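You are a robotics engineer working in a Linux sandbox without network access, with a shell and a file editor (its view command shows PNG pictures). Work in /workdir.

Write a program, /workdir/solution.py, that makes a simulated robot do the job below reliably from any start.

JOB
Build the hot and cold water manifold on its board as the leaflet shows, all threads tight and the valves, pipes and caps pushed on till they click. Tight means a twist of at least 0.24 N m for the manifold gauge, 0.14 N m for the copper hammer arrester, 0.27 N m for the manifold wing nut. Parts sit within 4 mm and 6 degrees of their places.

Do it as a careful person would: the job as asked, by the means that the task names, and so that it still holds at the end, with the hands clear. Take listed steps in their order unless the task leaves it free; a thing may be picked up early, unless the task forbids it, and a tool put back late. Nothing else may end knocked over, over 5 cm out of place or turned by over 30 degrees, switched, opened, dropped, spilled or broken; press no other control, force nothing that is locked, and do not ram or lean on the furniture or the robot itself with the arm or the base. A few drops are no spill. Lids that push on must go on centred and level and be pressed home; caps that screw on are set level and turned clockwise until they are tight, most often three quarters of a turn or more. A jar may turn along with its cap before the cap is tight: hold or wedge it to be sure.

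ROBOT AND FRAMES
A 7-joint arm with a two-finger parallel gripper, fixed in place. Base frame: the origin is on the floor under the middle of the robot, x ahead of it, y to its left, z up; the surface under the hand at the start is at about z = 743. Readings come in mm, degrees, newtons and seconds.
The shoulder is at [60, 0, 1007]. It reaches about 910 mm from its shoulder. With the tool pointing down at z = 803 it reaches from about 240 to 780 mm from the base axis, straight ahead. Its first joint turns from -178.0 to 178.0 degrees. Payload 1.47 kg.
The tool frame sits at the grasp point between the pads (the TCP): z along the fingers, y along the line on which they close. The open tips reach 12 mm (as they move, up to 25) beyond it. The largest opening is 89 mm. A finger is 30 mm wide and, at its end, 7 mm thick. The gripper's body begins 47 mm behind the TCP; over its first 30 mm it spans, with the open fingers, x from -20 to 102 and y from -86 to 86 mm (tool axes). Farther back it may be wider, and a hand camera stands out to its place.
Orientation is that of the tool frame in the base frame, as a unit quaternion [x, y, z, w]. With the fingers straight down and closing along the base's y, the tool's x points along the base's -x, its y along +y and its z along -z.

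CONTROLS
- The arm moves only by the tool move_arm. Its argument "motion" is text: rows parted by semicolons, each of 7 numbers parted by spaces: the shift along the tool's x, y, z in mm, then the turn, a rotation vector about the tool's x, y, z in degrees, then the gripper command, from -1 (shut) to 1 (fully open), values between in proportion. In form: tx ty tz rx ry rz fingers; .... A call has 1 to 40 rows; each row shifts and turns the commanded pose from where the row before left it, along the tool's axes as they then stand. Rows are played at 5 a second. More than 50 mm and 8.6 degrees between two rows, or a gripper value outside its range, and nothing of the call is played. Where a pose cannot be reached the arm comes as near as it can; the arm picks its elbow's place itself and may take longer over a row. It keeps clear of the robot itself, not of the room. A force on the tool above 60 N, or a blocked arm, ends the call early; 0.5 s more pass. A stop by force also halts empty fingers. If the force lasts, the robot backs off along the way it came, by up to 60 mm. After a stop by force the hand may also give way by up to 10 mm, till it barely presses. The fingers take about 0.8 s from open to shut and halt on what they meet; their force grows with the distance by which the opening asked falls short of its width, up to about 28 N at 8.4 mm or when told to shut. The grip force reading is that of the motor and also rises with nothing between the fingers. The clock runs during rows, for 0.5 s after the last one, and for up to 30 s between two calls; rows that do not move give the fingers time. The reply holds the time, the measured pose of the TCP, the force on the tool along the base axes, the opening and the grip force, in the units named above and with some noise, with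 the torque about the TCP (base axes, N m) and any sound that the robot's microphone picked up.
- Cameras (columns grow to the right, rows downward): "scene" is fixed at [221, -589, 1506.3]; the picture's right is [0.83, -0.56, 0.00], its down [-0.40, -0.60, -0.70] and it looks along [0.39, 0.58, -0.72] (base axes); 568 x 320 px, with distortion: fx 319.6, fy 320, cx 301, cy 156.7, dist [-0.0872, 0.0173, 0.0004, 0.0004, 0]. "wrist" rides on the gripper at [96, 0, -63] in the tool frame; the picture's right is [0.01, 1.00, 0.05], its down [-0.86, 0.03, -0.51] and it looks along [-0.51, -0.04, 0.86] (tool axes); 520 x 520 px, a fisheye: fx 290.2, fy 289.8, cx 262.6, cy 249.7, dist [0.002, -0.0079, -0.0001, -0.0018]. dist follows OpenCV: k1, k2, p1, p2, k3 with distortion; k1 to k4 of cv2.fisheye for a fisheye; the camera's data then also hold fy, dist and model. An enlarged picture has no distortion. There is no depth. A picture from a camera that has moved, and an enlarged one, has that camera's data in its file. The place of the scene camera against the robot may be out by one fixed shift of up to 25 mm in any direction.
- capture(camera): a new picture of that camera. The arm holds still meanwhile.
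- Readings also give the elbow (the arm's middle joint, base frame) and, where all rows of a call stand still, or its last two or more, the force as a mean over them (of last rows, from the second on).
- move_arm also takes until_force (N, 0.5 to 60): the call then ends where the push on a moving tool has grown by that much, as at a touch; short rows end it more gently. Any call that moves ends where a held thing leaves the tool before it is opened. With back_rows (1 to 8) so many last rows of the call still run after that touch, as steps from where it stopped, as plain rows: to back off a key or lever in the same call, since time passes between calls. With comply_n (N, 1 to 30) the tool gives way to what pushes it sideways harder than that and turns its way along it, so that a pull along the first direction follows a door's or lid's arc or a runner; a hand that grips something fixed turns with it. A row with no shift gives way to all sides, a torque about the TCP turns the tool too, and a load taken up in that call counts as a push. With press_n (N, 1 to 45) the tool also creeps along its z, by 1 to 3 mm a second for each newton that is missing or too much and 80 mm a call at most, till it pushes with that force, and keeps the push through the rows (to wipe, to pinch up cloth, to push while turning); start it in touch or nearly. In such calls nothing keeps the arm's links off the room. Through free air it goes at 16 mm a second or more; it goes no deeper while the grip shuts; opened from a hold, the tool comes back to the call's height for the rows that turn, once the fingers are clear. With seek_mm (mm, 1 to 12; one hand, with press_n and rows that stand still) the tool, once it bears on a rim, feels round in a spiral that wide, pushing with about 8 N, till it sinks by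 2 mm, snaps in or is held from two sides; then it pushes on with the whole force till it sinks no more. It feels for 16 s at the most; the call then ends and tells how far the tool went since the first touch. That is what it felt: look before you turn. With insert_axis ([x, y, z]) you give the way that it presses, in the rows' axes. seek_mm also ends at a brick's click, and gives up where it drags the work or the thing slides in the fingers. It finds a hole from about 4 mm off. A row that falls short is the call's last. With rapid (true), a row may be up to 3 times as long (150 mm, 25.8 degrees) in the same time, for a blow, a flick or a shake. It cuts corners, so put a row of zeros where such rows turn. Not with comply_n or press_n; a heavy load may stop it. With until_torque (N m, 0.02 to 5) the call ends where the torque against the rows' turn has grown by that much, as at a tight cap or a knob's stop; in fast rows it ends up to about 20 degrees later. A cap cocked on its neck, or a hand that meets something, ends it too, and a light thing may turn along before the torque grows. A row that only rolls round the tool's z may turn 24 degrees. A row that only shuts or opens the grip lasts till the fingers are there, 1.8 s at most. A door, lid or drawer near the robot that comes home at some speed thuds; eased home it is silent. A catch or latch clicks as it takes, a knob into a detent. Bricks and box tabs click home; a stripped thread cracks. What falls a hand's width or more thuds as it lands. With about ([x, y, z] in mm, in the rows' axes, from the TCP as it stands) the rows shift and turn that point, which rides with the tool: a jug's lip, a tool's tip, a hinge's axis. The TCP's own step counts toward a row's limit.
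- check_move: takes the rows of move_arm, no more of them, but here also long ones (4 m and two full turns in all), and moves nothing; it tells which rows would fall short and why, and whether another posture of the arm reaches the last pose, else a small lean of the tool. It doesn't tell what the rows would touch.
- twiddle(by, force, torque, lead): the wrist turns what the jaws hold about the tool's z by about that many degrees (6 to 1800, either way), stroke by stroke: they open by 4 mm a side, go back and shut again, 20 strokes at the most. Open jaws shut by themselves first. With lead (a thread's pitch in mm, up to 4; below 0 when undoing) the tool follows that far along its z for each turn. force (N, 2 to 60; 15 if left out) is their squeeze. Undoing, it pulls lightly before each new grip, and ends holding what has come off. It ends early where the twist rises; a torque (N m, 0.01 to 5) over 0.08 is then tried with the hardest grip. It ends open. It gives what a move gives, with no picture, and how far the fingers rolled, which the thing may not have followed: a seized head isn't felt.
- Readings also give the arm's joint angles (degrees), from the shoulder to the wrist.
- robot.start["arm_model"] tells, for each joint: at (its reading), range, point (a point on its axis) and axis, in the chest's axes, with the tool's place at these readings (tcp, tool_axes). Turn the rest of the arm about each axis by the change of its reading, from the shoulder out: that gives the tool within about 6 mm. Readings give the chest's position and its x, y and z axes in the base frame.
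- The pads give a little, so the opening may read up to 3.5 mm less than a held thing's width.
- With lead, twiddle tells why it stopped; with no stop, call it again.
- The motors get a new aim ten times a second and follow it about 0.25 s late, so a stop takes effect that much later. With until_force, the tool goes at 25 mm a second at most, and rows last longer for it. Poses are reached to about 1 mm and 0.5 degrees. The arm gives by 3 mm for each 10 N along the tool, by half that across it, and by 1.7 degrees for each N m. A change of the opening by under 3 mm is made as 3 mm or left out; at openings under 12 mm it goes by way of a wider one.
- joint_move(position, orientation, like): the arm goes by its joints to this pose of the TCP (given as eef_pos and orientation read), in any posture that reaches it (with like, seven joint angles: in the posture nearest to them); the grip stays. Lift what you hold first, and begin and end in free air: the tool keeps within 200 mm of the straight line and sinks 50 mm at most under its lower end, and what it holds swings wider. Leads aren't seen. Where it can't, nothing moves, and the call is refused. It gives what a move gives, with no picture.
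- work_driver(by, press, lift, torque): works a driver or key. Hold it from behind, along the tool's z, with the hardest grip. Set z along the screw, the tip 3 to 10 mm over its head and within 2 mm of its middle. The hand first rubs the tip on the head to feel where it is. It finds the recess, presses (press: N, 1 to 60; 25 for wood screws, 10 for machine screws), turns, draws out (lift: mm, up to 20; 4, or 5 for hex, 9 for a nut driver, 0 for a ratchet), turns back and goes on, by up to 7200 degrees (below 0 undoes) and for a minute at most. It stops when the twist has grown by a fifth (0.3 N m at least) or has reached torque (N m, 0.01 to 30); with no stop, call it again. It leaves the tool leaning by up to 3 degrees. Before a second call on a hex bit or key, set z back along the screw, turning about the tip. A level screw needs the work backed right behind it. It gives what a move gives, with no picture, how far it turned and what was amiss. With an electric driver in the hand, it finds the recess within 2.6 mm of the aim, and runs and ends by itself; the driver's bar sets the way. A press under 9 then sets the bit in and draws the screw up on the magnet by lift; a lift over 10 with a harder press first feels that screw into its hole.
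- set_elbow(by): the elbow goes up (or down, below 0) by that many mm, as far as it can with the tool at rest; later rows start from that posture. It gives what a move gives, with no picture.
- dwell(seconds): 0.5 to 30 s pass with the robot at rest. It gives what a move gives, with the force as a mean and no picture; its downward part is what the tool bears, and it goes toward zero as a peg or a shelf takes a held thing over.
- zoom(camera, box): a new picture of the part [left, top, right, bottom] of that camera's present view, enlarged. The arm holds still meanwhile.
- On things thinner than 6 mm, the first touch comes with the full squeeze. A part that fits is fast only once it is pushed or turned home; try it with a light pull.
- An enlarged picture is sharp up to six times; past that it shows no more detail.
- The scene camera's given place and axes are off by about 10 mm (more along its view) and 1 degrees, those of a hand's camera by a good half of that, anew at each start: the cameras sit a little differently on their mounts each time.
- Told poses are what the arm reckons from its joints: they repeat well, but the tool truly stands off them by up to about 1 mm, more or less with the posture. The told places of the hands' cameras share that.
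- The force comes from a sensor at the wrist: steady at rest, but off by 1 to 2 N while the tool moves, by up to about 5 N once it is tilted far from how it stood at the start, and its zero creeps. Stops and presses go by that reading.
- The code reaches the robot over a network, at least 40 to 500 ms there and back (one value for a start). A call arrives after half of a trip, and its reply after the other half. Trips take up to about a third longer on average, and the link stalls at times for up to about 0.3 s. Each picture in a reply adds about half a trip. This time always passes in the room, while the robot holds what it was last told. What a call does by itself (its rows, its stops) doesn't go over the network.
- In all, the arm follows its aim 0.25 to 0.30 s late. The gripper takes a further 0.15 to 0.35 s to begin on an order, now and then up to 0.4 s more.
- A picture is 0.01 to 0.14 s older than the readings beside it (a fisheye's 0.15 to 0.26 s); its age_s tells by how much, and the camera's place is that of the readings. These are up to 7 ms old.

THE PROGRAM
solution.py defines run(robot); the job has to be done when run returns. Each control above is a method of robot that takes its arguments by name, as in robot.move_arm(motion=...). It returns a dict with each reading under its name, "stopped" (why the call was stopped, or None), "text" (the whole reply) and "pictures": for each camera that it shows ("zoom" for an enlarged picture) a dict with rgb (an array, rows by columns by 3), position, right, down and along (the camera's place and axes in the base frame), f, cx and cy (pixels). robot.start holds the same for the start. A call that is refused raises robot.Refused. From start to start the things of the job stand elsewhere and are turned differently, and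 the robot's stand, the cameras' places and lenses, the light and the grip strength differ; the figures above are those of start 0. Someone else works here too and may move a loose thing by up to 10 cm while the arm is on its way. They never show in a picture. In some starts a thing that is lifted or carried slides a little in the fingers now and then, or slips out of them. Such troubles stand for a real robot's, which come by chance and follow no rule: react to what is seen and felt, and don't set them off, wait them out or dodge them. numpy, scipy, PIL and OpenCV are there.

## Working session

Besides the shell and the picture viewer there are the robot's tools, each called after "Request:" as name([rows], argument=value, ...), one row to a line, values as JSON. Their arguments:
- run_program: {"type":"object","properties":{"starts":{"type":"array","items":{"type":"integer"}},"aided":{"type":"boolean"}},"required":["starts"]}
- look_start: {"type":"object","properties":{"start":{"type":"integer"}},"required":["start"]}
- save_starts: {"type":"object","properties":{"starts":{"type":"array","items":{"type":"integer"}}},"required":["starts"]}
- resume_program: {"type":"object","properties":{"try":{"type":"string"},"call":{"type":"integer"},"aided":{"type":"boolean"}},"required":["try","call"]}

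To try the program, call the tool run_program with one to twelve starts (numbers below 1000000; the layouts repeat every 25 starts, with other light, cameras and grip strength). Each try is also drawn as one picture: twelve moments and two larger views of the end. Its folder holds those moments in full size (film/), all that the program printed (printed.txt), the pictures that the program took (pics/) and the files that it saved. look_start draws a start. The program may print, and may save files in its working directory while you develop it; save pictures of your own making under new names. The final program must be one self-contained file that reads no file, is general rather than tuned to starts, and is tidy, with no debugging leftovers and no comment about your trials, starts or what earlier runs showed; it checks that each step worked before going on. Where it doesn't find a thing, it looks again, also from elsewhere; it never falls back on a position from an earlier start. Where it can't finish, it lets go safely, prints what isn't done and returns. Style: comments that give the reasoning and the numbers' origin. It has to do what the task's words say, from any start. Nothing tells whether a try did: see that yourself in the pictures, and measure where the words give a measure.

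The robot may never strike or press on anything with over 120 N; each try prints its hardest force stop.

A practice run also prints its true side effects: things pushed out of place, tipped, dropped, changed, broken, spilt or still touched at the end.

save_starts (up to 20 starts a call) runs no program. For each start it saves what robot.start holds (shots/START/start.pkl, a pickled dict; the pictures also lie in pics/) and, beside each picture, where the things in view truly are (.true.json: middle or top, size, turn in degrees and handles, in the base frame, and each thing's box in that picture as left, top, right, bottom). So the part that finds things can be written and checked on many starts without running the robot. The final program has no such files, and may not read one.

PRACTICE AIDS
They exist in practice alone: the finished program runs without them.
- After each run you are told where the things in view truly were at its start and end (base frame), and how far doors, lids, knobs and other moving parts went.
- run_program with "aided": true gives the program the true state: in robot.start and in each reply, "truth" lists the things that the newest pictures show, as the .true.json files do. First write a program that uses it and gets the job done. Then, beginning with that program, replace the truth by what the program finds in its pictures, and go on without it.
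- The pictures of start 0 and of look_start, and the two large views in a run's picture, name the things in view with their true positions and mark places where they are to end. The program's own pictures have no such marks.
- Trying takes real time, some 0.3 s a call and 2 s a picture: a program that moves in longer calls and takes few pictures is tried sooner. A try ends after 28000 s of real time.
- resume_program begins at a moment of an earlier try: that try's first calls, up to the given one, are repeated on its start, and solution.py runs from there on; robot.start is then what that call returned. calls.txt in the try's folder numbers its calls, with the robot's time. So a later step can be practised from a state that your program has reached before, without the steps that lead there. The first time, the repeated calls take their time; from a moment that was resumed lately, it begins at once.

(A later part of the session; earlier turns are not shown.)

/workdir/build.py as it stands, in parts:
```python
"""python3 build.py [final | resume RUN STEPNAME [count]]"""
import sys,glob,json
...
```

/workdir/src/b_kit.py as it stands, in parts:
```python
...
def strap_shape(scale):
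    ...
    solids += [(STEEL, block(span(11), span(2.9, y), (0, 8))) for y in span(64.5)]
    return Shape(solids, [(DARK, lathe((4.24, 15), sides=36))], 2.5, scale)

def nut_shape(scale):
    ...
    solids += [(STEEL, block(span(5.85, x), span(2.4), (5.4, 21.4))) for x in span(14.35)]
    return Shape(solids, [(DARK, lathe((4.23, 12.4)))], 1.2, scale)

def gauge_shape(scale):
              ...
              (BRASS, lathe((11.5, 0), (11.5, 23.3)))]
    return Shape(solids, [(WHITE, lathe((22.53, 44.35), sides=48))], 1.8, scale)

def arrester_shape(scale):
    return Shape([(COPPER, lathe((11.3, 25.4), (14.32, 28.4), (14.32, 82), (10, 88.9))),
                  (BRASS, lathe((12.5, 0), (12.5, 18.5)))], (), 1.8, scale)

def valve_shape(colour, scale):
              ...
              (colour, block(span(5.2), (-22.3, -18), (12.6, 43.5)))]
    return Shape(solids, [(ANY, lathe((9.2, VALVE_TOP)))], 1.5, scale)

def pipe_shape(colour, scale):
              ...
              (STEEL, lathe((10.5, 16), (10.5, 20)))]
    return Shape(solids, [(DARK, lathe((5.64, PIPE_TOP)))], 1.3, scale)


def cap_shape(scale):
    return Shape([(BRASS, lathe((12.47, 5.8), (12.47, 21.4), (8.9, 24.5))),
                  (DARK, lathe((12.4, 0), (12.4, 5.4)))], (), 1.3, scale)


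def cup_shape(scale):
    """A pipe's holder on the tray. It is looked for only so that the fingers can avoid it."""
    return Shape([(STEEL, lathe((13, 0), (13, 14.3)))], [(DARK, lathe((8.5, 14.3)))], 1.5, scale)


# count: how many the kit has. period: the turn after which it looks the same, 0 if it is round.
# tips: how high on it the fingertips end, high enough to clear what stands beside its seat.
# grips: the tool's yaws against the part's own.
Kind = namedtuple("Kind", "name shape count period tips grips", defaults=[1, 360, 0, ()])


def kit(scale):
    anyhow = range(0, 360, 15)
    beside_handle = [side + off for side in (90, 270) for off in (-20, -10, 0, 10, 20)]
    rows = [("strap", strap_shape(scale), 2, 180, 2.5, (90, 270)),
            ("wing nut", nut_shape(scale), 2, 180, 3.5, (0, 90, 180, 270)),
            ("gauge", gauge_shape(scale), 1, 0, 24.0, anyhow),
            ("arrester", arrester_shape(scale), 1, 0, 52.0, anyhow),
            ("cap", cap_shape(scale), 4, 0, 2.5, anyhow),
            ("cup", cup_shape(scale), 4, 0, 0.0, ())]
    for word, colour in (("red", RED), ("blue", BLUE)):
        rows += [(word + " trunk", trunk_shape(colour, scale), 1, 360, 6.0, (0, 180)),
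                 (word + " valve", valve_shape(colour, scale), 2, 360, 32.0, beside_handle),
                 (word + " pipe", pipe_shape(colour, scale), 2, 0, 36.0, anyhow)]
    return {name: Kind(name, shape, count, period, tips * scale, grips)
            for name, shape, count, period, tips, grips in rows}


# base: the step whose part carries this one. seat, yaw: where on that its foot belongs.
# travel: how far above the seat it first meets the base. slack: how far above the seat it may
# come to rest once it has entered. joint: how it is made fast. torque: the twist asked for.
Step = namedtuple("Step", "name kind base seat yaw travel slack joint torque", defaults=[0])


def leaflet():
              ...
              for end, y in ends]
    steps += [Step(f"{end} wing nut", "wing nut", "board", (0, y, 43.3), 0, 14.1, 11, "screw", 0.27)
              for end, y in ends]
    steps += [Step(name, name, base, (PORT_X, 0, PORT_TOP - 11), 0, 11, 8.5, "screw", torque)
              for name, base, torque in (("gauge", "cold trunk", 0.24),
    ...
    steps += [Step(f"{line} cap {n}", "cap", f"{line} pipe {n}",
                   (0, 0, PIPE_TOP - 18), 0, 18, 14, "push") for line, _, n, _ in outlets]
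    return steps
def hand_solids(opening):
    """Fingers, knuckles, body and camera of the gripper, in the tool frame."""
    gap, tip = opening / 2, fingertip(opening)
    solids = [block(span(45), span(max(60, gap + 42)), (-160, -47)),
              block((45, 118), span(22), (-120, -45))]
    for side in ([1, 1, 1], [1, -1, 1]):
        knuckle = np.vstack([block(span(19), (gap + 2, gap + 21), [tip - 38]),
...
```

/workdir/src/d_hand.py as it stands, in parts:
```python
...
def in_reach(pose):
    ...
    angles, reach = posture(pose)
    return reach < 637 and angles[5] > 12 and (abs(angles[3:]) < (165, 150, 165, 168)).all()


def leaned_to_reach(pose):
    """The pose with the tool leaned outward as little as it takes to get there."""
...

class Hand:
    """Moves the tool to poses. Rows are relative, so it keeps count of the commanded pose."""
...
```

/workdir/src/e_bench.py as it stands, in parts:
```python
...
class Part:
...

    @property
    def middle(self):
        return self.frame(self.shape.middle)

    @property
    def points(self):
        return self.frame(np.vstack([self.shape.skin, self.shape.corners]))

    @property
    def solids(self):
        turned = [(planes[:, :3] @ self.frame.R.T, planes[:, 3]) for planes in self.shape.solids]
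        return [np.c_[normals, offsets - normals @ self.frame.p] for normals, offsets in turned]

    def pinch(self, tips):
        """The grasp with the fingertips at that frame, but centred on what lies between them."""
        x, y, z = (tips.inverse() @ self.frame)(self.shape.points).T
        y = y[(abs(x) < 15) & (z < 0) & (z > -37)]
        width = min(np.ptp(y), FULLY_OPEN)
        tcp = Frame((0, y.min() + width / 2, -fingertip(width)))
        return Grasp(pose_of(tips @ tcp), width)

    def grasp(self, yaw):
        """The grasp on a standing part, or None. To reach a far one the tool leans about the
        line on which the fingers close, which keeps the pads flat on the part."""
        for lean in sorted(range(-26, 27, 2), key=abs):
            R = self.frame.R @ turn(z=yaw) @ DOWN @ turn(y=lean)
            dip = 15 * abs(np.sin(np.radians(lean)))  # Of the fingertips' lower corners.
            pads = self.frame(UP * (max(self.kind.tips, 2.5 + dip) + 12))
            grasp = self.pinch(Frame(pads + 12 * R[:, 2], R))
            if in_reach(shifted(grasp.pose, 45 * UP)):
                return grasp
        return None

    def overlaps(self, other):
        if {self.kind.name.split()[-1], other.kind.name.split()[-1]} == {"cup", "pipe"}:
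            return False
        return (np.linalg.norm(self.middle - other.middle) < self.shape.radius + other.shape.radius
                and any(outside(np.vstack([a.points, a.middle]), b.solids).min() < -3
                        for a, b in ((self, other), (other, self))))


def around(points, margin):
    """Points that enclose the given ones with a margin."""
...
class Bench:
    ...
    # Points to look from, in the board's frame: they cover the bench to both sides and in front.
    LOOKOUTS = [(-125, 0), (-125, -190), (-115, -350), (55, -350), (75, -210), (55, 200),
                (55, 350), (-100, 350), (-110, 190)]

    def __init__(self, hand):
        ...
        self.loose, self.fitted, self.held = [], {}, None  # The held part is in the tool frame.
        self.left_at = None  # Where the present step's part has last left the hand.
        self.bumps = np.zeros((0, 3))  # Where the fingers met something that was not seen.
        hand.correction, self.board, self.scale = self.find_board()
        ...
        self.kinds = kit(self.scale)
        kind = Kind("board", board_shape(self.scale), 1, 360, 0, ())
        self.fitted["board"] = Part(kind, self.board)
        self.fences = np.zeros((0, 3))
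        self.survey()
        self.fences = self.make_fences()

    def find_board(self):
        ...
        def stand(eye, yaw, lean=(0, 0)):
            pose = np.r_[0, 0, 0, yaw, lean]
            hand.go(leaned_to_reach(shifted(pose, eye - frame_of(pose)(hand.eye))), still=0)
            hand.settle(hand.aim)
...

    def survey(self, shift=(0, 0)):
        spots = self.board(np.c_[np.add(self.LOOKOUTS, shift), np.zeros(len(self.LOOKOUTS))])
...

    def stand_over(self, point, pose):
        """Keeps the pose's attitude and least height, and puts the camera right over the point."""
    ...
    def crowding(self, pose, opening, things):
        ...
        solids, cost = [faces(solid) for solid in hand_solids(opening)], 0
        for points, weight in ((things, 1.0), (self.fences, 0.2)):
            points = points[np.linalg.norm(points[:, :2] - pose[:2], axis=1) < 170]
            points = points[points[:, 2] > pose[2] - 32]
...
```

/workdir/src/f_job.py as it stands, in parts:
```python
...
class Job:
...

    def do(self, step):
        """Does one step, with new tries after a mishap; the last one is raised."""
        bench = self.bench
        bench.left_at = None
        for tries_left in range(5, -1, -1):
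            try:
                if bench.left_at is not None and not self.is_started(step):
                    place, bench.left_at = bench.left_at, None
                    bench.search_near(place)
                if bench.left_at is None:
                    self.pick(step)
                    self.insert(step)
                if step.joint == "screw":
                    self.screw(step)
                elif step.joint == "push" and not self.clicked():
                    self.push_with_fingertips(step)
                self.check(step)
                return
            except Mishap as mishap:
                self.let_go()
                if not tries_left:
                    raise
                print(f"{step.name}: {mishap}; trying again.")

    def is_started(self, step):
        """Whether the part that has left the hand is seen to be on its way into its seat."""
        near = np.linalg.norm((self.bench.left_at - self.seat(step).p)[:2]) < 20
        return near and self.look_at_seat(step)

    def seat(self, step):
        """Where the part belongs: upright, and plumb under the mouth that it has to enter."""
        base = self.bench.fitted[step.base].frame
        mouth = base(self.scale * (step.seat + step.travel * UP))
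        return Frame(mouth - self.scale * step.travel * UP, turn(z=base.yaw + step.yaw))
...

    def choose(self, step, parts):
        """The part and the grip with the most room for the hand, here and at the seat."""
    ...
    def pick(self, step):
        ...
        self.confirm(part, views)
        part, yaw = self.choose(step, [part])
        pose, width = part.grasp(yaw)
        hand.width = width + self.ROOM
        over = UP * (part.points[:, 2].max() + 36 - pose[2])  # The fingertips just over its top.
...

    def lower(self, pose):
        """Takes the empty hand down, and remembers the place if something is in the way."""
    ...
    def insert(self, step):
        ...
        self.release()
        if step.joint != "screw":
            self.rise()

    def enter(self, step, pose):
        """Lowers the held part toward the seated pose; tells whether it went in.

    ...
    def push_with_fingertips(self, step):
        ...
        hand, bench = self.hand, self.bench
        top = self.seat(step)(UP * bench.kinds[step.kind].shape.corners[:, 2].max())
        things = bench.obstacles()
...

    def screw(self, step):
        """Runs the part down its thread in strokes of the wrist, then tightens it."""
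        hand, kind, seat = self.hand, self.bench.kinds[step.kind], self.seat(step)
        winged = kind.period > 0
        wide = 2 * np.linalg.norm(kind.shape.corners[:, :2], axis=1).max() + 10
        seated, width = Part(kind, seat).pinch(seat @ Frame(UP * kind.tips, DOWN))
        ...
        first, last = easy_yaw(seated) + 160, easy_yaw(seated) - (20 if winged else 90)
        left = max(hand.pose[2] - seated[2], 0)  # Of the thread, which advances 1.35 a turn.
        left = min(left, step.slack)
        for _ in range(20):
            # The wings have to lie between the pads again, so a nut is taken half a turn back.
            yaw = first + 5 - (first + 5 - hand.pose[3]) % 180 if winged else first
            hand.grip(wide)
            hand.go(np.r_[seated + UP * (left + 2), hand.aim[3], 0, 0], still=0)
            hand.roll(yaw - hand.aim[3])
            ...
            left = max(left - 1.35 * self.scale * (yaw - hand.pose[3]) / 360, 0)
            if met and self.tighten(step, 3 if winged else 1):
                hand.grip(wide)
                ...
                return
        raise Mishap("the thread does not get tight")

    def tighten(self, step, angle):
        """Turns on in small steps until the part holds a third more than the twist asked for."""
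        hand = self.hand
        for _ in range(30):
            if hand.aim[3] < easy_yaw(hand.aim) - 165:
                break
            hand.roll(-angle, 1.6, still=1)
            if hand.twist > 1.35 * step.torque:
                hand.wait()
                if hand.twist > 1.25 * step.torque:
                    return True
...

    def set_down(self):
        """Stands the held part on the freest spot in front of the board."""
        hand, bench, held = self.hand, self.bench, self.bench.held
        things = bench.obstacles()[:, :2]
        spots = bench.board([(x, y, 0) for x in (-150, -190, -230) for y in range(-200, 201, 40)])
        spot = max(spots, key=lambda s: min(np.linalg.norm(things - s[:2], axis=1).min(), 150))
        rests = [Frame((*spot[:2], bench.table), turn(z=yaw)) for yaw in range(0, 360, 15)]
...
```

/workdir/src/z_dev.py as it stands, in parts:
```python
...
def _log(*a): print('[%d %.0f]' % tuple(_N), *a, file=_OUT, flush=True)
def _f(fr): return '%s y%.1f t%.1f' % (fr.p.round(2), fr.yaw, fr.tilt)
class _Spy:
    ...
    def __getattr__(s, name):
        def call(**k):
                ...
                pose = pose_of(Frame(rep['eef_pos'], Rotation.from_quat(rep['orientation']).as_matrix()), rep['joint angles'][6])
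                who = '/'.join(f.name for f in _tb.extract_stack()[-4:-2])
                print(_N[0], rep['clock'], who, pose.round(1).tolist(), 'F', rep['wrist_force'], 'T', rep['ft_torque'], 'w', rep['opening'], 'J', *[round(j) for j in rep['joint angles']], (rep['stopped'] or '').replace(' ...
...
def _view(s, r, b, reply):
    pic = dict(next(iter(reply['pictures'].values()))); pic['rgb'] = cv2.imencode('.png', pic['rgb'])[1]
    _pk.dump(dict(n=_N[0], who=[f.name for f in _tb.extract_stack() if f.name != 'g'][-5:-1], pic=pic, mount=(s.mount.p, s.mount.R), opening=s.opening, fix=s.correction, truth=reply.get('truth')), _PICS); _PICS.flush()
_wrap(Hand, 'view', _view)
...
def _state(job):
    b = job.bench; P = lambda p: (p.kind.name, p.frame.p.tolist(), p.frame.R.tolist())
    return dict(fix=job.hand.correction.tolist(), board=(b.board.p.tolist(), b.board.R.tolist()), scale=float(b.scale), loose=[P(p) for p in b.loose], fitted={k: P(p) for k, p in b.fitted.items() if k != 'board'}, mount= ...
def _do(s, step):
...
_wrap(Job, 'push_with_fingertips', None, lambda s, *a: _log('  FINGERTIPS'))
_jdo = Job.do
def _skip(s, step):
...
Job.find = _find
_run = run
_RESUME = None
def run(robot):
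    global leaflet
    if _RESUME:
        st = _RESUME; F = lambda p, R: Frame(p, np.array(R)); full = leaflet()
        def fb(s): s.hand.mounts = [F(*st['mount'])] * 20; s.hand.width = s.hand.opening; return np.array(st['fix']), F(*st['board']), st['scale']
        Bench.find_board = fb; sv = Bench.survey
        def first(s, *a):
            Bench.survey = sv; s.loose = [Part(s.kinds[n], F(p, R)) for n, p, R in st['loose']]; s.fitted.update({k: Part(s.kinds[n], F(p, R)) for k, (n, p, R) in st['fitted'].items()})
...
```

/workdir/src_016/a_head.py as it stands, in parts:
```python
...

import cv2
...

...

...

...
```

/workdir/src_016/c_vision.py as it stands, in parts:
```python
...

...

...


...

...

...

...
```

View /workdir/tmp/a.png

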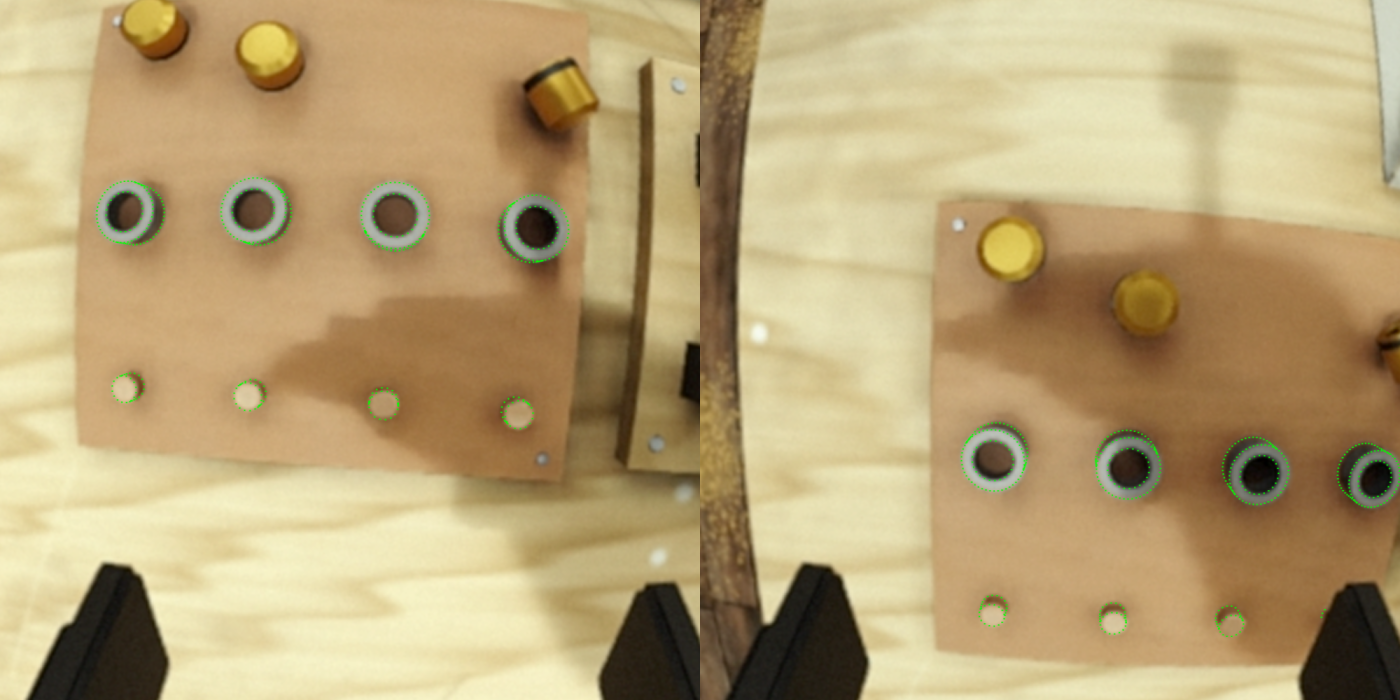

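```bash
cd /workdir && python3 - <<'E'
from ed import Ed
with Ed('a') as e:
    e.rep("STEEL, WHITE, DARK = range(8)","STEEL, WHITE, DARK, HOLE = range(9)")
    e.rep("from functools import cached_property\n","from functools import cached_property\nfrom itertools import product\n")
    e.rep('"""Coloured convex solids and flat, upward marks, sampled along edges and over the skin."""','"""Coloured convex solids and flat, level marks, sampled along edges and over the skin."""')
    e.rep("        marks = [(colour, corners * scale) for colour, corners in marks]\n","")
    e.rep("        self.middle = (self.corners.min(0) + self.corners.max(0)) / 2\n","""        low, high = self.corners.min(0), self.corners.max(0)
        marks = [(colour, corners * scale, UP if corners[0, 2] > low[2] else -UP)
                 for colour, corners in marks]
        self.middle, self.height = (low + high) / 2, high[2]
""")
    e.rep("""        for colour, corners in marks:
            inner = (corners[::3] + 2 * corners.mean(0)) / 3
            skin += [(point, UP) for point in inner]""","""        for colour, corners, normal in marks:
            inner = (corners[::3] + 2 * corners.mean(0)) / 3
            skin += [(point, normal) for point in inner]""")
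    e.rep("""        for colour, corners in marks:
            for a, b in zip(corners, np.roll(corners, 1, 0)):
                add_edge(a, b, UP, UP)""","""        for colour, corners, normal in marks:
            for a, b in zip(corners, np.roll(corners, 1, 0)):
                add_edge(a, b, normal, normal)""")
    e.between("    def front(self","        index = index[::1 + len(index) // most]\n        return index[~hidden(self.skin",'''    def front(self, eye, up, most=300):
        """Indices of the skin points whose colour tells something from the eye.

        Steel mirrors the bench unless it faces up, and a hole is dark only if seen straight on.
        """
        facing = (unit(eye - self.skin) * self.normals).sum(1)
        telling = np.where(self.colours == STEEL, self.normals @ up > 0.5, self.colours != ANY)
        index = np.flatnonzero(telling & (facing > np.where(self.colours == HOLE, 0.85, 0.25)))
''')
with Ed('b') as e:
    e.rep("[(DARK, lathe((4.24, 15), sides=36))]","[(HOLE, lathe((4.24, 15), sides=36))]")
    e.rep("[(DARK, lathe((4.23, 12.4)))]","[(HOLE, lathe((4.23, z))) for z in (0, 12.4)]")
    e.rep("[(WHITE, lathe((22.53, 44.35), sides=48))], 1.8","[(WHITE, lathe((22.53, 44.35), sides=48)), (ANY, lathe((6.5, 0)))],\n                 1.8")
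    e.rep("(12.5, 18.5)))], (), 1.8","(12.5, 18.5)))], [(ANY, lathe((6.5, 0)))], 1.8")
    e.rep("[(ANY, lathe((9.2, VALVE_TOP)))]","[(ANY, lathe((9.2, z))) for z in (0, VALVE_TOP)]")
    e.rep("[(DARK, lathe((5.64, PIPE_TOP)))]","[(HOLE, lathe((5.64, z))) for z in (0, PIPE_TOP)]")
    e.between("def cap_shape","# base: the step",'''def cap_shape(scale):
    solids = [(BRASS, lathe((12.47, 5.8), (12.47, 21.4), (8.9, 24.5))),
              (DARK, lathe((12.4, 0), (12.4, 5.4)))]
    return Shape(solids, [(BRASS, lathe((12.2, 0))), (ANY, lathe((9.2, 0)))], 1.3, scale)


def rack_shape(scale):
    """The cups and pegs on the tray. They are looked for only so that the fingers avoid them."""
    ys = (np.arange(4) - 1.5) * 54.9
    solids = [(STEEL, lathe((13, 0), (13, 14.3), at=(0, y))) for y in ys]
    solids += [(ANY, lathe((5.9, 0), (5.9, 10), at=(-74.6, y), sides=16)) for y in ys]
    return Shape(solids, [(ANY, lathe((8.5, 14.3), at=(0, y))) for y in ys], 1.8, scale)


# count: how many the kit has. period: the turn after which it looks the same; 0 if its turn is
# of no account. tips: how high on it the fingertips end, enough to clear what stands beside its
# seat. grips: the tool's yaws against the part's own. falls: the turns about its x and y that
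# lay it on its other faces.
Kind = namedtuple("Kind", "name shape count period tips grips falls", defaults=[1, 0, 0, (), ()])


def kit(scale):
    anyhow, over = range(0, 360, 15), [(90, 0), (180, 0)]
    beside_handle = [side + off for side in (90, 270) for off in (-20, -10, 0, 10, 20)]
    kinds = [Kind("rack", rack_shape(scale)),
             Kind("strap", strap_shape(scale), 2, 180, 2.5, (90, 270), [(0, 90), (0, 180)]),
             Kind("wing nut", nut_shape(scale), 2, 180, 3.5, (0, 90, 180, 270), over + [(126, 0)]),
             Kind("gauge", gauge_shape(scale), 1, 0, 24.0, anyhow, over + [(60, 0)]),
             Kind("arrester", arrester_shape(scale), 1, 0, 52.0, anyhow, over),
             Kind("cap", cap_shape(scale), 4, 0, 2.5, anyhow, over)]
    for word, colour in (("red", RED), ("blue", BLUE)):
        trunk, valve = trunk_shape(colour, scale), valve_shape(colour, scale)
        kinds += [Kind(f"{word} trunk", trunk, 1, 360, 6.0, (0, 180), [(90, 0), (-90, 0)]),
                  Kind(f"{word} valve", valve, 2, 360, 32.0, beside_handle, [(0, 90), (0, 180)]),
                  Kind(f"{word} pipe", pipe_shape(colour, scale), 2, 0, 36.0, anyhow, over)]
    return {kind.name: kind._replace(tips=kind.tips * scale) for kind in kinds}


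''')
    e.rep('''    """Fingers, knuckles, body and camera of the gripper, in the tool frame."""
    gap, tip = opening / 2, fingertip(opening)
    solids = [block(span(45), span(max(60, gap + 42)), (-160, -47)),
              block((45, 118), span(22), (-120, -45))]
''','''    """Body, camera, wrist and fingers of the hand, in the tool frame."""
    across = span(max(60, opening / 2 + 42))
    return [block((-24, 45), across, (-77, -47)), block(span(45), across, (-160, -77)),
            block((45, 118), span(22), (-120, -45)), lathe((62, -300), (62, -160), sides=12),
            *finger_solids(opening)]


def finger_solids(opening):
    gap, tip, solids = opening / 2, fingertip(opening), []
''')
    e.rep('(0, y, 43.3), 0, 14.1, 11, "screw"','(0, y, 42.8), 0, 14.6, 11, "screw"')
    e.rep("PORT_TOP - 11), 0, 11, 8.5,","PORT_TOP - 12), 0, 12, 8.5,")
    e.rep("PIPE_TOP - 18), 0, 18, 14,","PIPE_TOP - 16.7), 0, 16.7, 13,")
with Ed('c') as e:
    e.s=e.s.replace("hand_solids(opening)[2:]","finger_solids(opening)").replace("hand_solids(self.opening)[2:]","finger_solids(self.opening)")
    e.rep("colours ANY to DARK","colours ANY to HOLE")
    e.rep("    grey = ramp(strength, 0.36, 0.2)\n","    grey, dark = ramp(strength, 0.36, 0.2), ramp(most, 95, 55)\n")
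    e.rep("grey * ramp(most, 110, 170), ramp(most, 95, 55)])","grey * ramp(most, 110, 170), dark, dark])")
    e.rep('''    groups = [colours == colour for colour in set(colours)]
''','''    groups = [colours == colour for colour in set(colours)]
    if not groups:
        return 0.0
''')
    e.rep("shape.front(local_eye, 35)","shape.front(local_eye, R[2], 35)")
    e.rep("(points[:, 2] + places[0, 2])","(points[:, 2] + places[:, 2:])")
    e.rep('''        self.plans = {}
''','''        self.plans, self.in_colour = {}, True
''')
    e.rep('''        """The same picture, with the tool frame in place of the base frame."""
        view = copy.copy(self)
        view.camera = self.tool.inverse() @ self.camera
''','''        """The same picture in the tool frame, for a held part. That is known for what it is,
        and mirrors the fingers, so its colours are not asked."""
        view = copy.copy(self)
        view.camera, view.in_colour = self.tool.inverse() @ self.camera, False
''')
    e.rep("shape.front(frame.inverse()(view.camera.p))","shape.front(frame.inverse()(view.camera.p), frame.R[2])")
    e.rep("len(shown) < max(0.2 * len(skin), 1) or","len(shown) < 0.2 * len(skin) or")
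    e.rep('''    votes = colour_votes(sample(view.rgb, view.project(frame(shape.skin[shown]))[None])[0])
''','''    if not view.in_colour or not len(shown):
        return outline / 2
    votes = colour_votes(sample(view.rgb, view.project(frame(shape.skin[shown]))[None])[0])
''')
    e.between("def proposals(","def peaks(",'''def proposals(shape, turns, floors, views, area, count):
    """The likeliest frames of a model in the area (x0, x1, y0, y1), with one of the turns and
    on one of the floors. They are scored tile by tile, as its looks change little in a tile."""
    step, height, found = 1.5 if shape.radius < 50 else 2.0, floors[0] + 25, []
    for x, y in product(np.arange(*area[:2], 90), np.arange(*area[2:], 90)):
        tile = np.mgrid[x:x + 90:step, y:y + 90:step, 0:1].reshape(3, -1).T
        near, middles = nearest_views(views, tile.mean(0) + UP * height, 2), {}
        for R in turns if near else ():
            rise = round(((shape.middle - shape.corners) @ R[2]).max())
            if rise not in middles:
                cells = np.vstack([tile + UP * (floor + rise) for floor in floors])
                middles[rise] = cells[tinted(shape, cells, near)] if len(turns) > 1 else cells
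            places = middles[rise] - R @ shape.middle
            if len(places):
                scores = np.mean([view.rough_scores(shape, R, places, height) for view in near], 0)
                found += [(scores[k], Frame(places[k], R)) for k in peaks(scores, places, 4, 10)]
    scores = np.array([score for score, _ in found])
    places = np.array([[*frame(shape.middle), *(15 * frame.R[:, 2])] for _, frame in found])
    return [found[k][1] for k in peaks(scores, places, count, 8)]


def tinted(shape, middles, views):
    """Where the views have some of the model's main colours; this spares scoring the rest."""
    main = [colour for colour in range(RED, HOLE) if (shape.colours == colour).mean() > 0.15]
    ring = lathe((np.clip(shape.radius / 8, 6, 17), 0), sides=3)
    votes = np.array([[colour_votes(sample(view.rgb, view.project(chunk + ring[:, None])))[main]
                       for chunk in np.split(middles, 45)] for view in views])
    return votes.max(2).mean((0, 2)).ravel() > 0.25


''')
    e.rep("scores.max() > 0:","scores.max(initial=0) > 0.1:")
    e.rep('"""Indices of the best scores whose places lie that far apart."""','"""Indices of the best scores, down to 0.1, whose places lie that far apart."""')
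with Ed('d') as e:
    e.rep("(165, 150, 165, 168)","(174, 150, 165, 168)")
    e.between("def leaned_to_reach","class Hand",'''def reachable(pose):
    """The pose with the tool leaned and turned as little as it takes to get there."""
    axis = np.r_[0, 0, 0, 0, np.cross(outward(pose), UP)[:2]]
    for lean in sorted(range(-45, 46), key=abs):
        near = pose + lean * axis
        roll = posture(near)[0][6]
        near[3] += roll - np.clip(roll, -167, 167)
        if in_reach(near):
            return near
    raise Mishap("a place is out of reach")


''')
for k in 'ef':
    with Ed(k) as e: e.s=e.s.replace("leaned_to_reach","reachable")
with Ed('e') as e:
    e.between("    def pinch(self","def around(",'''    @property
    def standing(self):
        return self.frame.tilt < 10

    def spins(self):
        """Its frame, and for a valve all turns about its axis, as the handle is easily missed."""
        return [self.frame @ Frame(R=turn(z=spin))
                for spin in range(0, 360, 15 if "valve" in self.kind.name else 360)]

    def refit(self, guesses, views, blockers=(), tries=3):
        """Takes the frame that fits the views best, and tells how well. A part that seems to
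        stand is held to stand straight, unless a tilt fits clearly better."""
        score, self.frame = best_fit(self.shape, guesses, views, (3, 3, 3, 6, 6, 8), blockers, tries)
        if self.standing:
            plumb = Frame(self.middle - self.frame.R @ self.shape.middle * UP, turn(z=self.frame.yaw))
            plumb = plumb @ Frame(-self.shape.middle * [1, 1, 0])
            straight, plumb = best_fit(self.shape, [plumb], views, (3, 3, 3, 0, 0, 8), blockers)
            if straight > 0.85 * score:
                score, self.frame = straight, plumb
        return score

    def overlaps(self, other):
        return ("rack" not in (self.kind.name, other.kind.name)
                and np.linalg.norm(self.middle - other.middle) < self.shape.radius + other.shape.radius
                and any(outside(np.vstack([a.points, a.middle]), b.solids).min() < -3
                        for a, b in ((self, other), (other, self))))

    def pinch(self, tips):
        """The grasp with the fingertips at that frame, but centred on what lies between them."""
        x, y, z = (tips.inverse() @ self.frame)(self.shape.points).T
        y = y[(abs(x) < 15) & (abs(y) < FULLY_OPEN / 2) & (z < 0) & (z > -37)]
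        low, high = y.min(initial=0), y.max(initial=0)
        tcp = Frame((0, (low + high) / 2, -fingertip(high - low)))
        return Grasp(pose_of(tips @ tcp), high - low)

    def grasps(self):
        return list(self.standing_grasps() if self.standing else self.lying_grasps())

    def standing_grasps(self):
        """Grasps from above. To reach a far part the tool leans about the line on which the
        fingers close, which keeps the pads flat on the part."""
        for yaw in self.kind.grips:
            for lean in sorted(range(-34, 35, 2), key=abs):
                R = self.frame.R @ turn(z=yaw) @ DOWN @ turn(y=lean)
                dip = 15 * abs(R[2, 0])  # Of the fingertips' lower corners.
                pads = self.frame(UP * (max(self.kind.tips, 2.5 + dip) + 12))
                grasp = self.pinch(Frame(pads + 12 * R[:, 2], R))
                if in_reach(shifted(grasp.pose, 45 * UP)):
                    yield grasp
                    break

    def lying_grasps(self):
        """Grasps across or along a fallen part, with the fingertips at most 2 over its floor."""
        ahead = bearing(self.frame.R[:, 2 if self.frame.tilt < 160 else 0])
        floor = self.points[:, 2].min() + 2
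        for yaw, lean, share in product(range(0, 360, 90), range(-24, 25, 12), (0.5, 0.7, 0.85, 0.95)):
            R = turn(z=ahead + yaw) @ DOWN @ turn(y=lean)
            pads = self.frame(UP * share * self.shape.height)
            depth = min(12, (floor + 15 * abs(R[2, 0]) - pads[2]) / R[2, 2])
            grasp = self.pinch(Frame(pads + depth * R[:, 2], R))
            if depth > 0 and 4 < grasp.width < 72 and in_reach(shifted(grasp.pose, 45 * UP)):
                yield grasp

    def best_rest(self, width):
        """For a held part: its frame on a floor at the origin, as near upright as it gets
        before the hand meets that floor or leans by 80 degrees."""
        tool = self.frame.inverse()
        hand, lean = tool(np.vstack(hand_solids(width + 9))), swing(tool.R[:, 2], -UP)
        for tilt in np.arange(max(np.linalg.norm(lean) - 80, 0), 180, 3):
            R = turn(*unit(lean) * tilt)
            low = (self.shape.corners @ R[2]).min()
            if (hand @ R[2]).min() > low + 1.5:
                break
        return Frame(-low * UP, R)


''')
    e.rep("(75, -210), (55, 200),\n                (55, 350)","(75, -210), (40, 0),\n                (55, 200), (55, 350)")
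    e.rep("        self.left_at = None  # Where the present step's part has last left the hand.\n","        self.released = None  # The present step's part, where it has left the hand.\n")
    e.between("        kind = Kind(\"board\"","        self.fences = np.zeros",'''        self.fitted["board"] = Part(Kind("board", board_shape(self.scale)), self.board)
''')
    e.rep("        self.survey()\n","        self.survey((0, 0), self.standing_ways)\n")
    e.between("    def survey(self","    def stand_over",'''    def survey(self, shift, ways):
        spots = self.board(np.c_[np.add(self.LOOKOUTS, shift), np.zeros(len(self.LOOKOUTS))])
        self.search(self.look_down(spots), self.board((-70, 0, 0)), (330, 530), [ways])

    def search_near(self, point):
        """Searches a little farther around the point than a thing may have been moved."""
        spots = point + np.array([[-75, 0, 0], [0, 85, 0], [60, 0, 0], [0, -85, 0]])
        spots[:, 0] = np.clip(spots[:, 0], 370, self.board.p[0] + 90)  # From robot to leaflet.
        self.search(self.look_down(spots), point, (135, 135), [self.lying_ways, self.odd_ways])

    def look_down(self, spots):
        views = []
        self.hand.width = FULLY_OPEN
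        for spot in spots:
            # Leaned like this, the camera has the spot in the middle of its free view.
            self.stand_over(spot, np.r_[0, 0, self.table + 170, 180, 0, -19])
            views.append(self.hand.picture())
        return views

    def turns(self, kind, tilts):
        step = min(20, 380 / kind.shape.radius)  # The ends are then off by 3 mm at most.
        return [turn(z=self.board.yaw + yaw) @ turn(*tilt) for tilt in tilts
                for yaw in np.arange(0, 360 if sum(tilt) % 180 else max(kind.period, 1), step)]

    def standing_ways(self, kind):
        """The turns and floors of a part that stands on the bench or on a tray."""
        return self.turns(kind, [(0, 0)]), self.table + self.scale * np.r_[0, TRAY_THICK]

    def lying_ways(self, kind):
        """Those of a part on any of its faces, on the board too."""
        return (self.turns(kind, [(0, 0), *kind.falls]),
                self.table + self.scale * np.r_[0, TRAY_THICK, BOARD_THICK])

    def odd_ways(self, kind):
        """Those of a part that lies on others or leans against them."""
        if kind.shape.radius > 55:
            tilts = [(0, 0), *kind.falls, *lathe((12, 0), sides=4)[:, :2]]
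        else:
            tilts = [(tilt, 0) for tilt in (0, 25, 50, 70, 90, 110, 130, 155, 180)]
        return self.turns(kind, tilts), self.table + np.arange(0, 64, 7)

    def search(self, views, middle, half, rounds):
        """Forgets the parts that are gone from the views, and finds the missing ones in them."""
        for part in list(self.loose):
            near = nearest_views(views, part.middle, 4)
            if len(near) > 1 and part.kind.grips and agreement(
                    part.shape, part.frame, near, self.blockers(part.middle, part)) < RECOGNISED:
                self.loose.remove(part)
        area, found = (*span(half[0], middle[0]), *span(half[1], middle[1])), []
        for ways in rounds:
            for kind in filter(self.missing, self.kinds.values()):
                for guess in proposals(kind.shape, *ways(kind), views, area, 4 * kind.count + 16):
                    part = Part(kind, guess)
                    if not any(map(part.overlaps, self.parts)):
                        near, blockers = nearest_views(views, part.middle, 4), self.blockers(guess.p)
                        found.append((part.refit(part.spins(), near, blockers, tries=1), part))
            # A doubtful find waits for the next round, which may explain it better.
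            least = RECOGNISED if ways is rounds[-1] else 2 * RECOGNISED
            for score, part in sorted(found, key=lambda entry: -entry[0]):
                if (score > least and self.missing(part.kind)
                        and not any(map(part.overlaps, self.parts))):
                    self.loose.append(part)

    def safe_height(self, start, goal):
        """The height of the TCP at which the hand and its load pass over all on the way."""
        things = np.vstack([self.obstacles(), self.fences[self.fences[:, 2] < self.table + 85]])
        solids = hand_solids(self.hand.opening) + hand_solids(max(self.hand.width, 20))
        solids += [self.held.points] if self.held else []
        height = 0
        for pose in np.linspace(start, goal, 12):
            distance = np.linalg.norm(things[:, :2] - pose[:2], axis=1)
            for solid in solids:
                points = solid @ frame_of(pose).R.T
                near = distance < np.linalg.norm(points[:, :2], axis=1).max() + 40
                top = things[near, 2].max(initial=self.table + 40)
                height = max(height, top + 20 - points[:, 2].min())
        return height

    def travel(self, goal):
        """Goes up and across to the goal, or to a safe height over it."""
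        hand, way = self.hand, [self.hand.aim, goal]
        if abs(goal[3] - hand.aim[3]) > 30 or abs(goal[1] - hand.aim[1]) > 110:
            # Turns and long ways keep away from the leaflet, and a load goes round the work.
            back = -150 if self.held else 20
            way[1:1] = [shifted(pose, self.board.R[:, 0]
                                * min(0, back - self.board.inverse()(pose[:3])[0])) for pose in way]
        legs = [self.safe_height(a, b) for a, b in zip(way, way[1:])]
        heights = np.maximum([0] + legs, legs + [0])
        hand.go(*[reachable(shifted(pose, UP * max(0, height - pose[2])))
                  for pose, height in zip(way, heights)], still=4)
        if abs(hand.reply["joint angles"][2]) > 12:
            hand.settle(hand.aim)

''')
    e.rep("axis=1) < 170]","axis=1) < far]")
    e.rep("        for points, weight in ((things","        far = 150 + 3 * np.linalg.norm(pose[4:])\n        for points, weight in ((things")
    e.s=e.s.rstrip('\n')+'''

    def free_place(self):
        """The pose at which the held part is best set down, in front of the board."""
        held, things, options = self.held, self.obstacles(), []
        rest = held.best_rest(self.hand.opening)
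        for x, y in product((-160, -210), range(-180, 181, 60)):
            spot = self.board((x, y, -BOARD_THICK * self.scale))
            room = min(np.linalg.norm(things[:, :2] - spot[:2], axis=1).min() - held.shape.radius, 70)
            for yaw in range(0, 360, 20):
                pose = pose_of(Frame(spot, turn(z=yaw)) @ rest @ held.frame.inverse())
                if in_reach(pose) and in_reach(shifted(pose, 150 * UP)):
                    strain = abs(posture(pose)[0][4:] - (0, 80, 0)) @ (0.1, 0.3, 0.1)
                    options.append((strain - room, pose))
        options.sort(key=lambda option: option[0])
        return min(options[:40], key=lambda option: option[0] + self.crowding(
            option[1], self.hand.opening + 30, things))[1]


'''
with Ed('f') as e:
    e.between("    def do(self","    def seat(self",'''    def do(self, step):
        """Does one step, with new tries after a mishap; the last one is raised."""
        self.bench.released = None
        for tries_left in reversed(range(10)):
            try:
                part = self.follow_up(step)
                if not part:
                    self.pick(step)
                    part = self.insert(step)
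                if step.joint == "screw":
                    self.screw(step, part)
                elif step.joint == "push" and not self.clicked():
                    self.push_with_fingertips(step)
                self.check(step)
                return
            except Mishap as mishap:
                self.let_go()
                if not tries_left:
                    raise
                print(f"{step.name}: {mishap}; trying again.")

    def follow_up(self, step):
        """Sees what became of a part that has left the hand. Gives it if it is on its way into
        its seat; if not, it is searched for, to be picked up anew."""
        bench, part = self.bench, self.bench.released
        if part:
            near = np.linalg.norm((part.middle - self.seat(step).p)[:2]) < 20
            bench.released = self.look_at_seat(step) if near else None
            if not bench.released:
                bench.search_near(part.middle)
        return bench.released

''')
    e.between("    def choose(self","    def lower(self",'''    def grasp_cost(self, step, part, grasp, things):
        """Low for an easy grasp with room for the hand, here and where the part goes next."""
        pose, width = grasp
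        held = Part(part.kind, frame_of(pose).inverse() @ part.frame)
        cost = (self.bench.crowding(pose, width + self.ROOM, things) + 0.6 * width
                + 0.7 * np.linalg.norm(pose[4:]) + ((pose[3] - easy_yaw(pose)) / 80) ** 4)
        if not part.standing:  # The taller it is, the straighter it has to be set down.
            return cost + held.best_rest(width).tilt * part.shape.height / 30
        ends = self.seat_poses(step, held.frame)
        if len(ends) == 1:
            cost += self.seat_cost(step, ends[0], width, things)
        return cost if ends else np.inf

    def choose(self, step, parts):
        """The best of the parts to take, and the grasp for it."""
        options = []
        for part in parts:
            things = self.bench.obstacles(part)
            options += [(self.grasp_cost(step, part, grasp, things), part, grasp)
                        for grasp in part.grasps()]
        if not options:
            raise Mishap(f"no {step.kind} can be reached")
        return min(options, key=lambda option: option[0])[1:]

    def find(self, name):
        """The loose parts of a kind; fallen ones go first, as they may lie in the way of the
        work. If none is known, the whole bench is searched again from other places."""
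        for shift in (None, (20, 45), (-60, -45)):
            if shift:
                self.bench.survey(shift, self.bench.lying_ways)
            parts = [part for part in self.bench.loose if part.kind.name == name]
            if parts:
                return [part for part in parts if not part.standing] or parts
        raise Mishap(f"no {name} was found")

    def confirm(self, part, views):
        """Measures a loose part on close views. If it has been moved, it is searched for."""
        shifts = [*lathe((4, 0), sides=6), 7 * UP, -7 * UP]
        guesses = part.spins() + [part.frame.moved(shift) for shift in shifts]
        blockers, before = self.bench.blockers(part.middle, part), part.frame
        part.refit(guesses, views, blockers)
        if min(agreement(part.shape, part.frame, [view], blockers) for view in views) < RECOGNISED:
            self.bench.loose.remove(part)
            self.bench.search_near(before(part.shape.middle))
            raise Mishap("the part is not where it was")

    def pick(self, step):
        """Looks at a part from above and from close by, grips it and lifts it."""
        hand, bench = self.hand, self.bench
        part, (pose, width) = self.choose(step, self.find(step.kind))
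        hand.width = width + self.ROOM
        bench.stand_over(part.middle, shifted(pose, 60 * UP))
        views = [hand.close_up(around(part.points, 12))]
        self.confirm(part, views)
        pose, width = self.choose(step, [part])[1]
        hand.width = width + self.ROOM
        over = UP * (part.points[:, 2].max() + 38 - pose[2])  # The fingertips just over its top.
        bench.travel(shifted(pose, over))
        self.lower(reachable(shifted(pose, over)))
        hand.go(hand.aim)
        views.append(hand.close_up(around(part.points, 10)))
        self.confirm(part, views)
        grasps = [grasp for grasp in part.grasps() if abs(grasp.pose - pose).max() < 12]
        if not grasps:
            raise Mishap("the part lies otherwise than it seemed")
        pose, width = min(grasps, key=lambda grasp: np.linalg.norm(grasp.pose - pose))
        hand.go(reachable(shifted(pose, over - 3 * UP)), still=1)
        self.lower(pose)
        hand.grip(0)
        bench.loose.remove(part)
        if hand.opening < 4 or part.standing and abs(hand.opening - width) > 3.5:
            bench.released = part
            raise Mishap("the fingers did not close on the part")
        grip = frame_of(pose).inverse() @ part.frame
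        off = (hand.frame.inverse() @ part.frame).p - grip.p
        bench.held = Part(part.kind, grip.moved(off * [1, 0, 1]))  # The fingers centre it along y.
        hand.go(shifted(pose, 40 * UP), step=8, still=0)
        if not part.standing:
            raise Mishap("the part has to be stood up first")

    def release(self):
        hand, bench = self.hand, self.bench
        bench.released, bench.held = Part(bench.held.kind, hand.frame @ bench.held.frame), None
        hand.grip(hand.opening + 9)
        hand.resync()

''')
    e.rep('''        if step.joint != "screw":
            self.rise()

''','''        if step.joint != "screw":
            self.rise()
        return bench.released

''')
    e.rep("def screw(self, step):","def screw(self, step, part):")
    e.rep("self.hand, self.bench.kinds[step.kind], self.seat(step)\n        winged","self.hand, part.kind, self.seat(step)\n        winged")
    e.rep("        winged = kind.period > 0\n","        winged, wings = kind.period > 0, part.frame.yaw\n")
    e.between("        left = max(hand.pose[2] - seated[2], 0)","        for _ in range(20)",'''        left = np.clip(part.frame.p[2] - seat.p[2], 0, step.slack)  # The pitch is 1.35.
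        hand.grip(wide)
        if np.linalg.norm(hand.aim[:2] - seated[:2]) > 20:
            self.bench.travel(np.r_[seated + UP * 30, hand.aim[3], 0, 0])
            self.lower(np.r_[seated + UP * (left + 2), hand.aim[3], 0, 0])
''')
    e.rep("(first + 5 - hand.pose[3]) % 180","(first + 5 - wings) % 180")
    e.rep('''            hand.grip(wide)
            hand.go(np.r_[seated + UP * (left + 2)''','''            hand.go(np.r_[seated + UP * (left + 2)''')
    e.between("            if met and self.tighten","        raise Mishap(\"the thread does",'''            tight = met and self.tighten(step, 3 if winged else 1)
            wings = hand.pose[3]
            hand.grip(wide)
            if met:
                hand.resync()
            if tight:
                self.rise()
                return
''')
    e.rep("holds a third more than the twist asked for","holds clearly more than the twist asked for")
    e.rep("range(30):\n            if hand.aim[3]","range(60):\n            if hand.aim[3]")
    e.rep("hand.twist > 1.35 * step.torque","hand.twist > step.torque + 0.13")
    e.rep("hand.twist > 1.25 * step.torque","hand.twist > step.torque + 0.07")
    e.rep("bench.kinds[step.kind].shape.corners[:, 2].max())","bench.kinds[step.kind].shape.height)")
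    e.rep('''            part, yaw = self.choose(step, [part])
            pose, width = part.grasp(yaw)
''','''            pose, width = self.choose(step, [part])[1]
''')
    e.between("    def set_down","\n\ndef run",'''    def set_down(self):
        hand, pose = self.hand, self.bench.free_place()
        self.bench.travel(shifted(pose, 25 * UP))
        if not hand.feel(shifted(pose, 6 * UP), 4, step=5):
            hand.feel(shifted(pose, -15 * UP), 3, step=1.5)
''')
with Ed('z') as e:
    e.rep("def _f(fr)","_print = print\ndef print(*a, **k): _print(*a, **k) if k else _log('PRINT', *a)\ndef _f(fr)")
    e.between("_jdo = Job.do","_run = run",'''_CFG = dict(drop={}, fast=False, seed=0)
_jdo = Job.do; _ARM = [None]; _JOB = [None]; _DICE = []
def _skip(s, step):
    _JOB[0] = s
    if not _DICE: _DICE.append(np.random.default_rng(int(s.bench.board.p.sum() * 100) + _CFG['seed']))
    if step.base not in s.bench.fitted: return
    _ARM[0] = int(_DICE[0].integers(0, 24)) if _DICE[0].random() < _CFG['drop'].get(step.kind.split()[-1], 0) else None
    try: _jdo(s, step)
    except Mishap as e:
        _log('SKIPPED', step.name, e); _print('SKIPPED', step.name, e)
        if step.joint == 'lay' or not _CFG['drop']: raise
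        s.bench.fitted.update({'junk%d' % id(p): p for p in s.bench.loose if not p.standing and p.kind.name == step.kind}); s.bench.loose = [p for p in s.bench.loose if p not in s.bench.fitted.values()]
Job.do = _skip
_play = Hand.play
def _dropper(s, rows, **o):
    if _ARM[0] is not None and _JOB[0].bench.held and any(f.name == 'travel' for f in _tb.extract_stack()):
        if _ARM[0] < len(rows):
            k, _ARM[0] = _ARM[0], None; g = 2 * min(s.opening + 25, 89) / 89 - 1
            s.read(s.robot.move_arm(motion='; '.join(' '.join('%.4f' % v for v in [*r, -1 if i < k else g]) for i, r in enumerate((rows + [STILL] * 5)[:k + 5]))))
            s.resync(); _play(s, [STILL] * 6); _log('  DROPPED', k, s.pose); raise Mishap('dropped')
        _ARM[0] -= len(rows)
    return _play(s, rows, **o)
_ffind = Job.find; _NF = {}
def _find(s, name):
    if _NF.get(name): raise Mishap('none')
    try: return _ffind(s, name)
    except Mishap: _NF[name] = 1; raise
Job.find = _find
''')
    e.rep("    global leaflet\n",'''    global leaflet
    if _CFG['drop']: Hand.play = _dropper
    if _CFG['fast']:
        def quick(s, step, part): s.hand.grip(60); s.rise()
        Job.screw = quick; ck = Job.check
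        Job.check = lambda s, step: s.bench.fitted.update({step.name: s.bench.released}) if step.joint == 'screw' else ck(s, step)
''')
    e.rep("_tb.extract_stack()[-4:-2])","[f for f in _tb.extract_stack() if f.name not in ('g', '_dropper')][-4:-2])")
    e.rep("truth=reply.get('truth'))","truth=reply.get('truth'), state=_JOB[0] and _state(_JOB[0]))")
    e.rep("mount=(job.hand.mount.p.tolist()","held=b.held and P(b.held), mount=(job.hand.mount.p.tolist()")
s=open('build.py').read()
s=s.replace("    s+=d\n","    import os\n    if os.environ.get('CFG'): d+='\\n_CFG.update(%s)\\n'%os.environ['CFG']\n    s+=d\n")
open('build.py','w').write(s)
E
cat > t8.py <<'E'
"""offline first survey"""
exec(open('/workdir/dev.py').read())
for run in sys.argv[1:]:
    st=states(run)[0]; b=bench_of(st[2],False)
    views=[view_of(l) for l in load(run) if 'survey' in l['who'] and l['n']<=st[0]]
    S={}; rf=Part.refit
    def spy(s,*a,**k):
        S[s]=rf(s,*a,**k); return S[s]
    Part.refit=spy; t=time.time()
    b.search(views,b.board((-70,0,0)),(330,530),[b.standing_ways]); Part.refit=rf
    print(run,'%.0fs'%(time.time()-t),'missing',{k.name:b.missing(k) for k in b.kinds.values() if b.missing(k)})
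    print('  ',' | '.join(k.name+' '+' '.join('%.2f%s'%(S[p],'' if p.frame.tilt<.1 else '(t%.0f)'%p.frame.tilt) for p in b.loose if p.kind is k)+' /%.2f'%max([S[p] for p in S if p.kind is k and p not in b.loose and (k.name=='rack' or not any(map(p.overlaps,b.parts)))],default=0) for k in b.kinds.values()))
    print('   rack',[b.board.inverse()(p.frame.p) for p in b.loose if p.kind.name=='rack'])
E
(python3 t8.py 018_start0 018_start1 018_start2 > tmp/o1 2>&1 &  python3 t8.py 018_start3 018_start4 018_start13 > tmp/o2 2>&1; wait); cat tmp/o1 tmp/o2
```

```text
Traceback (most recent call last):
  File "/workdir/t8.py", line 4, in <module>
    st=states(run)[0]; b=bench_of(st[2],False)
                         ~~~~~~~~^^^^^^^^^^^^^
  File "<string>", line 34, in bench_of
KeyError: 'cup'
Traceback (most recent call last):
  File "/workdir/t8.py", line 4, in <module>
    st=states(run)[0]; b=bench_of(st[2],False)
                         ~~~~~~~~^^^^^^^^^^^^^
  File "<string>", line 34, in bench_of
KeyError: 'cup'
```

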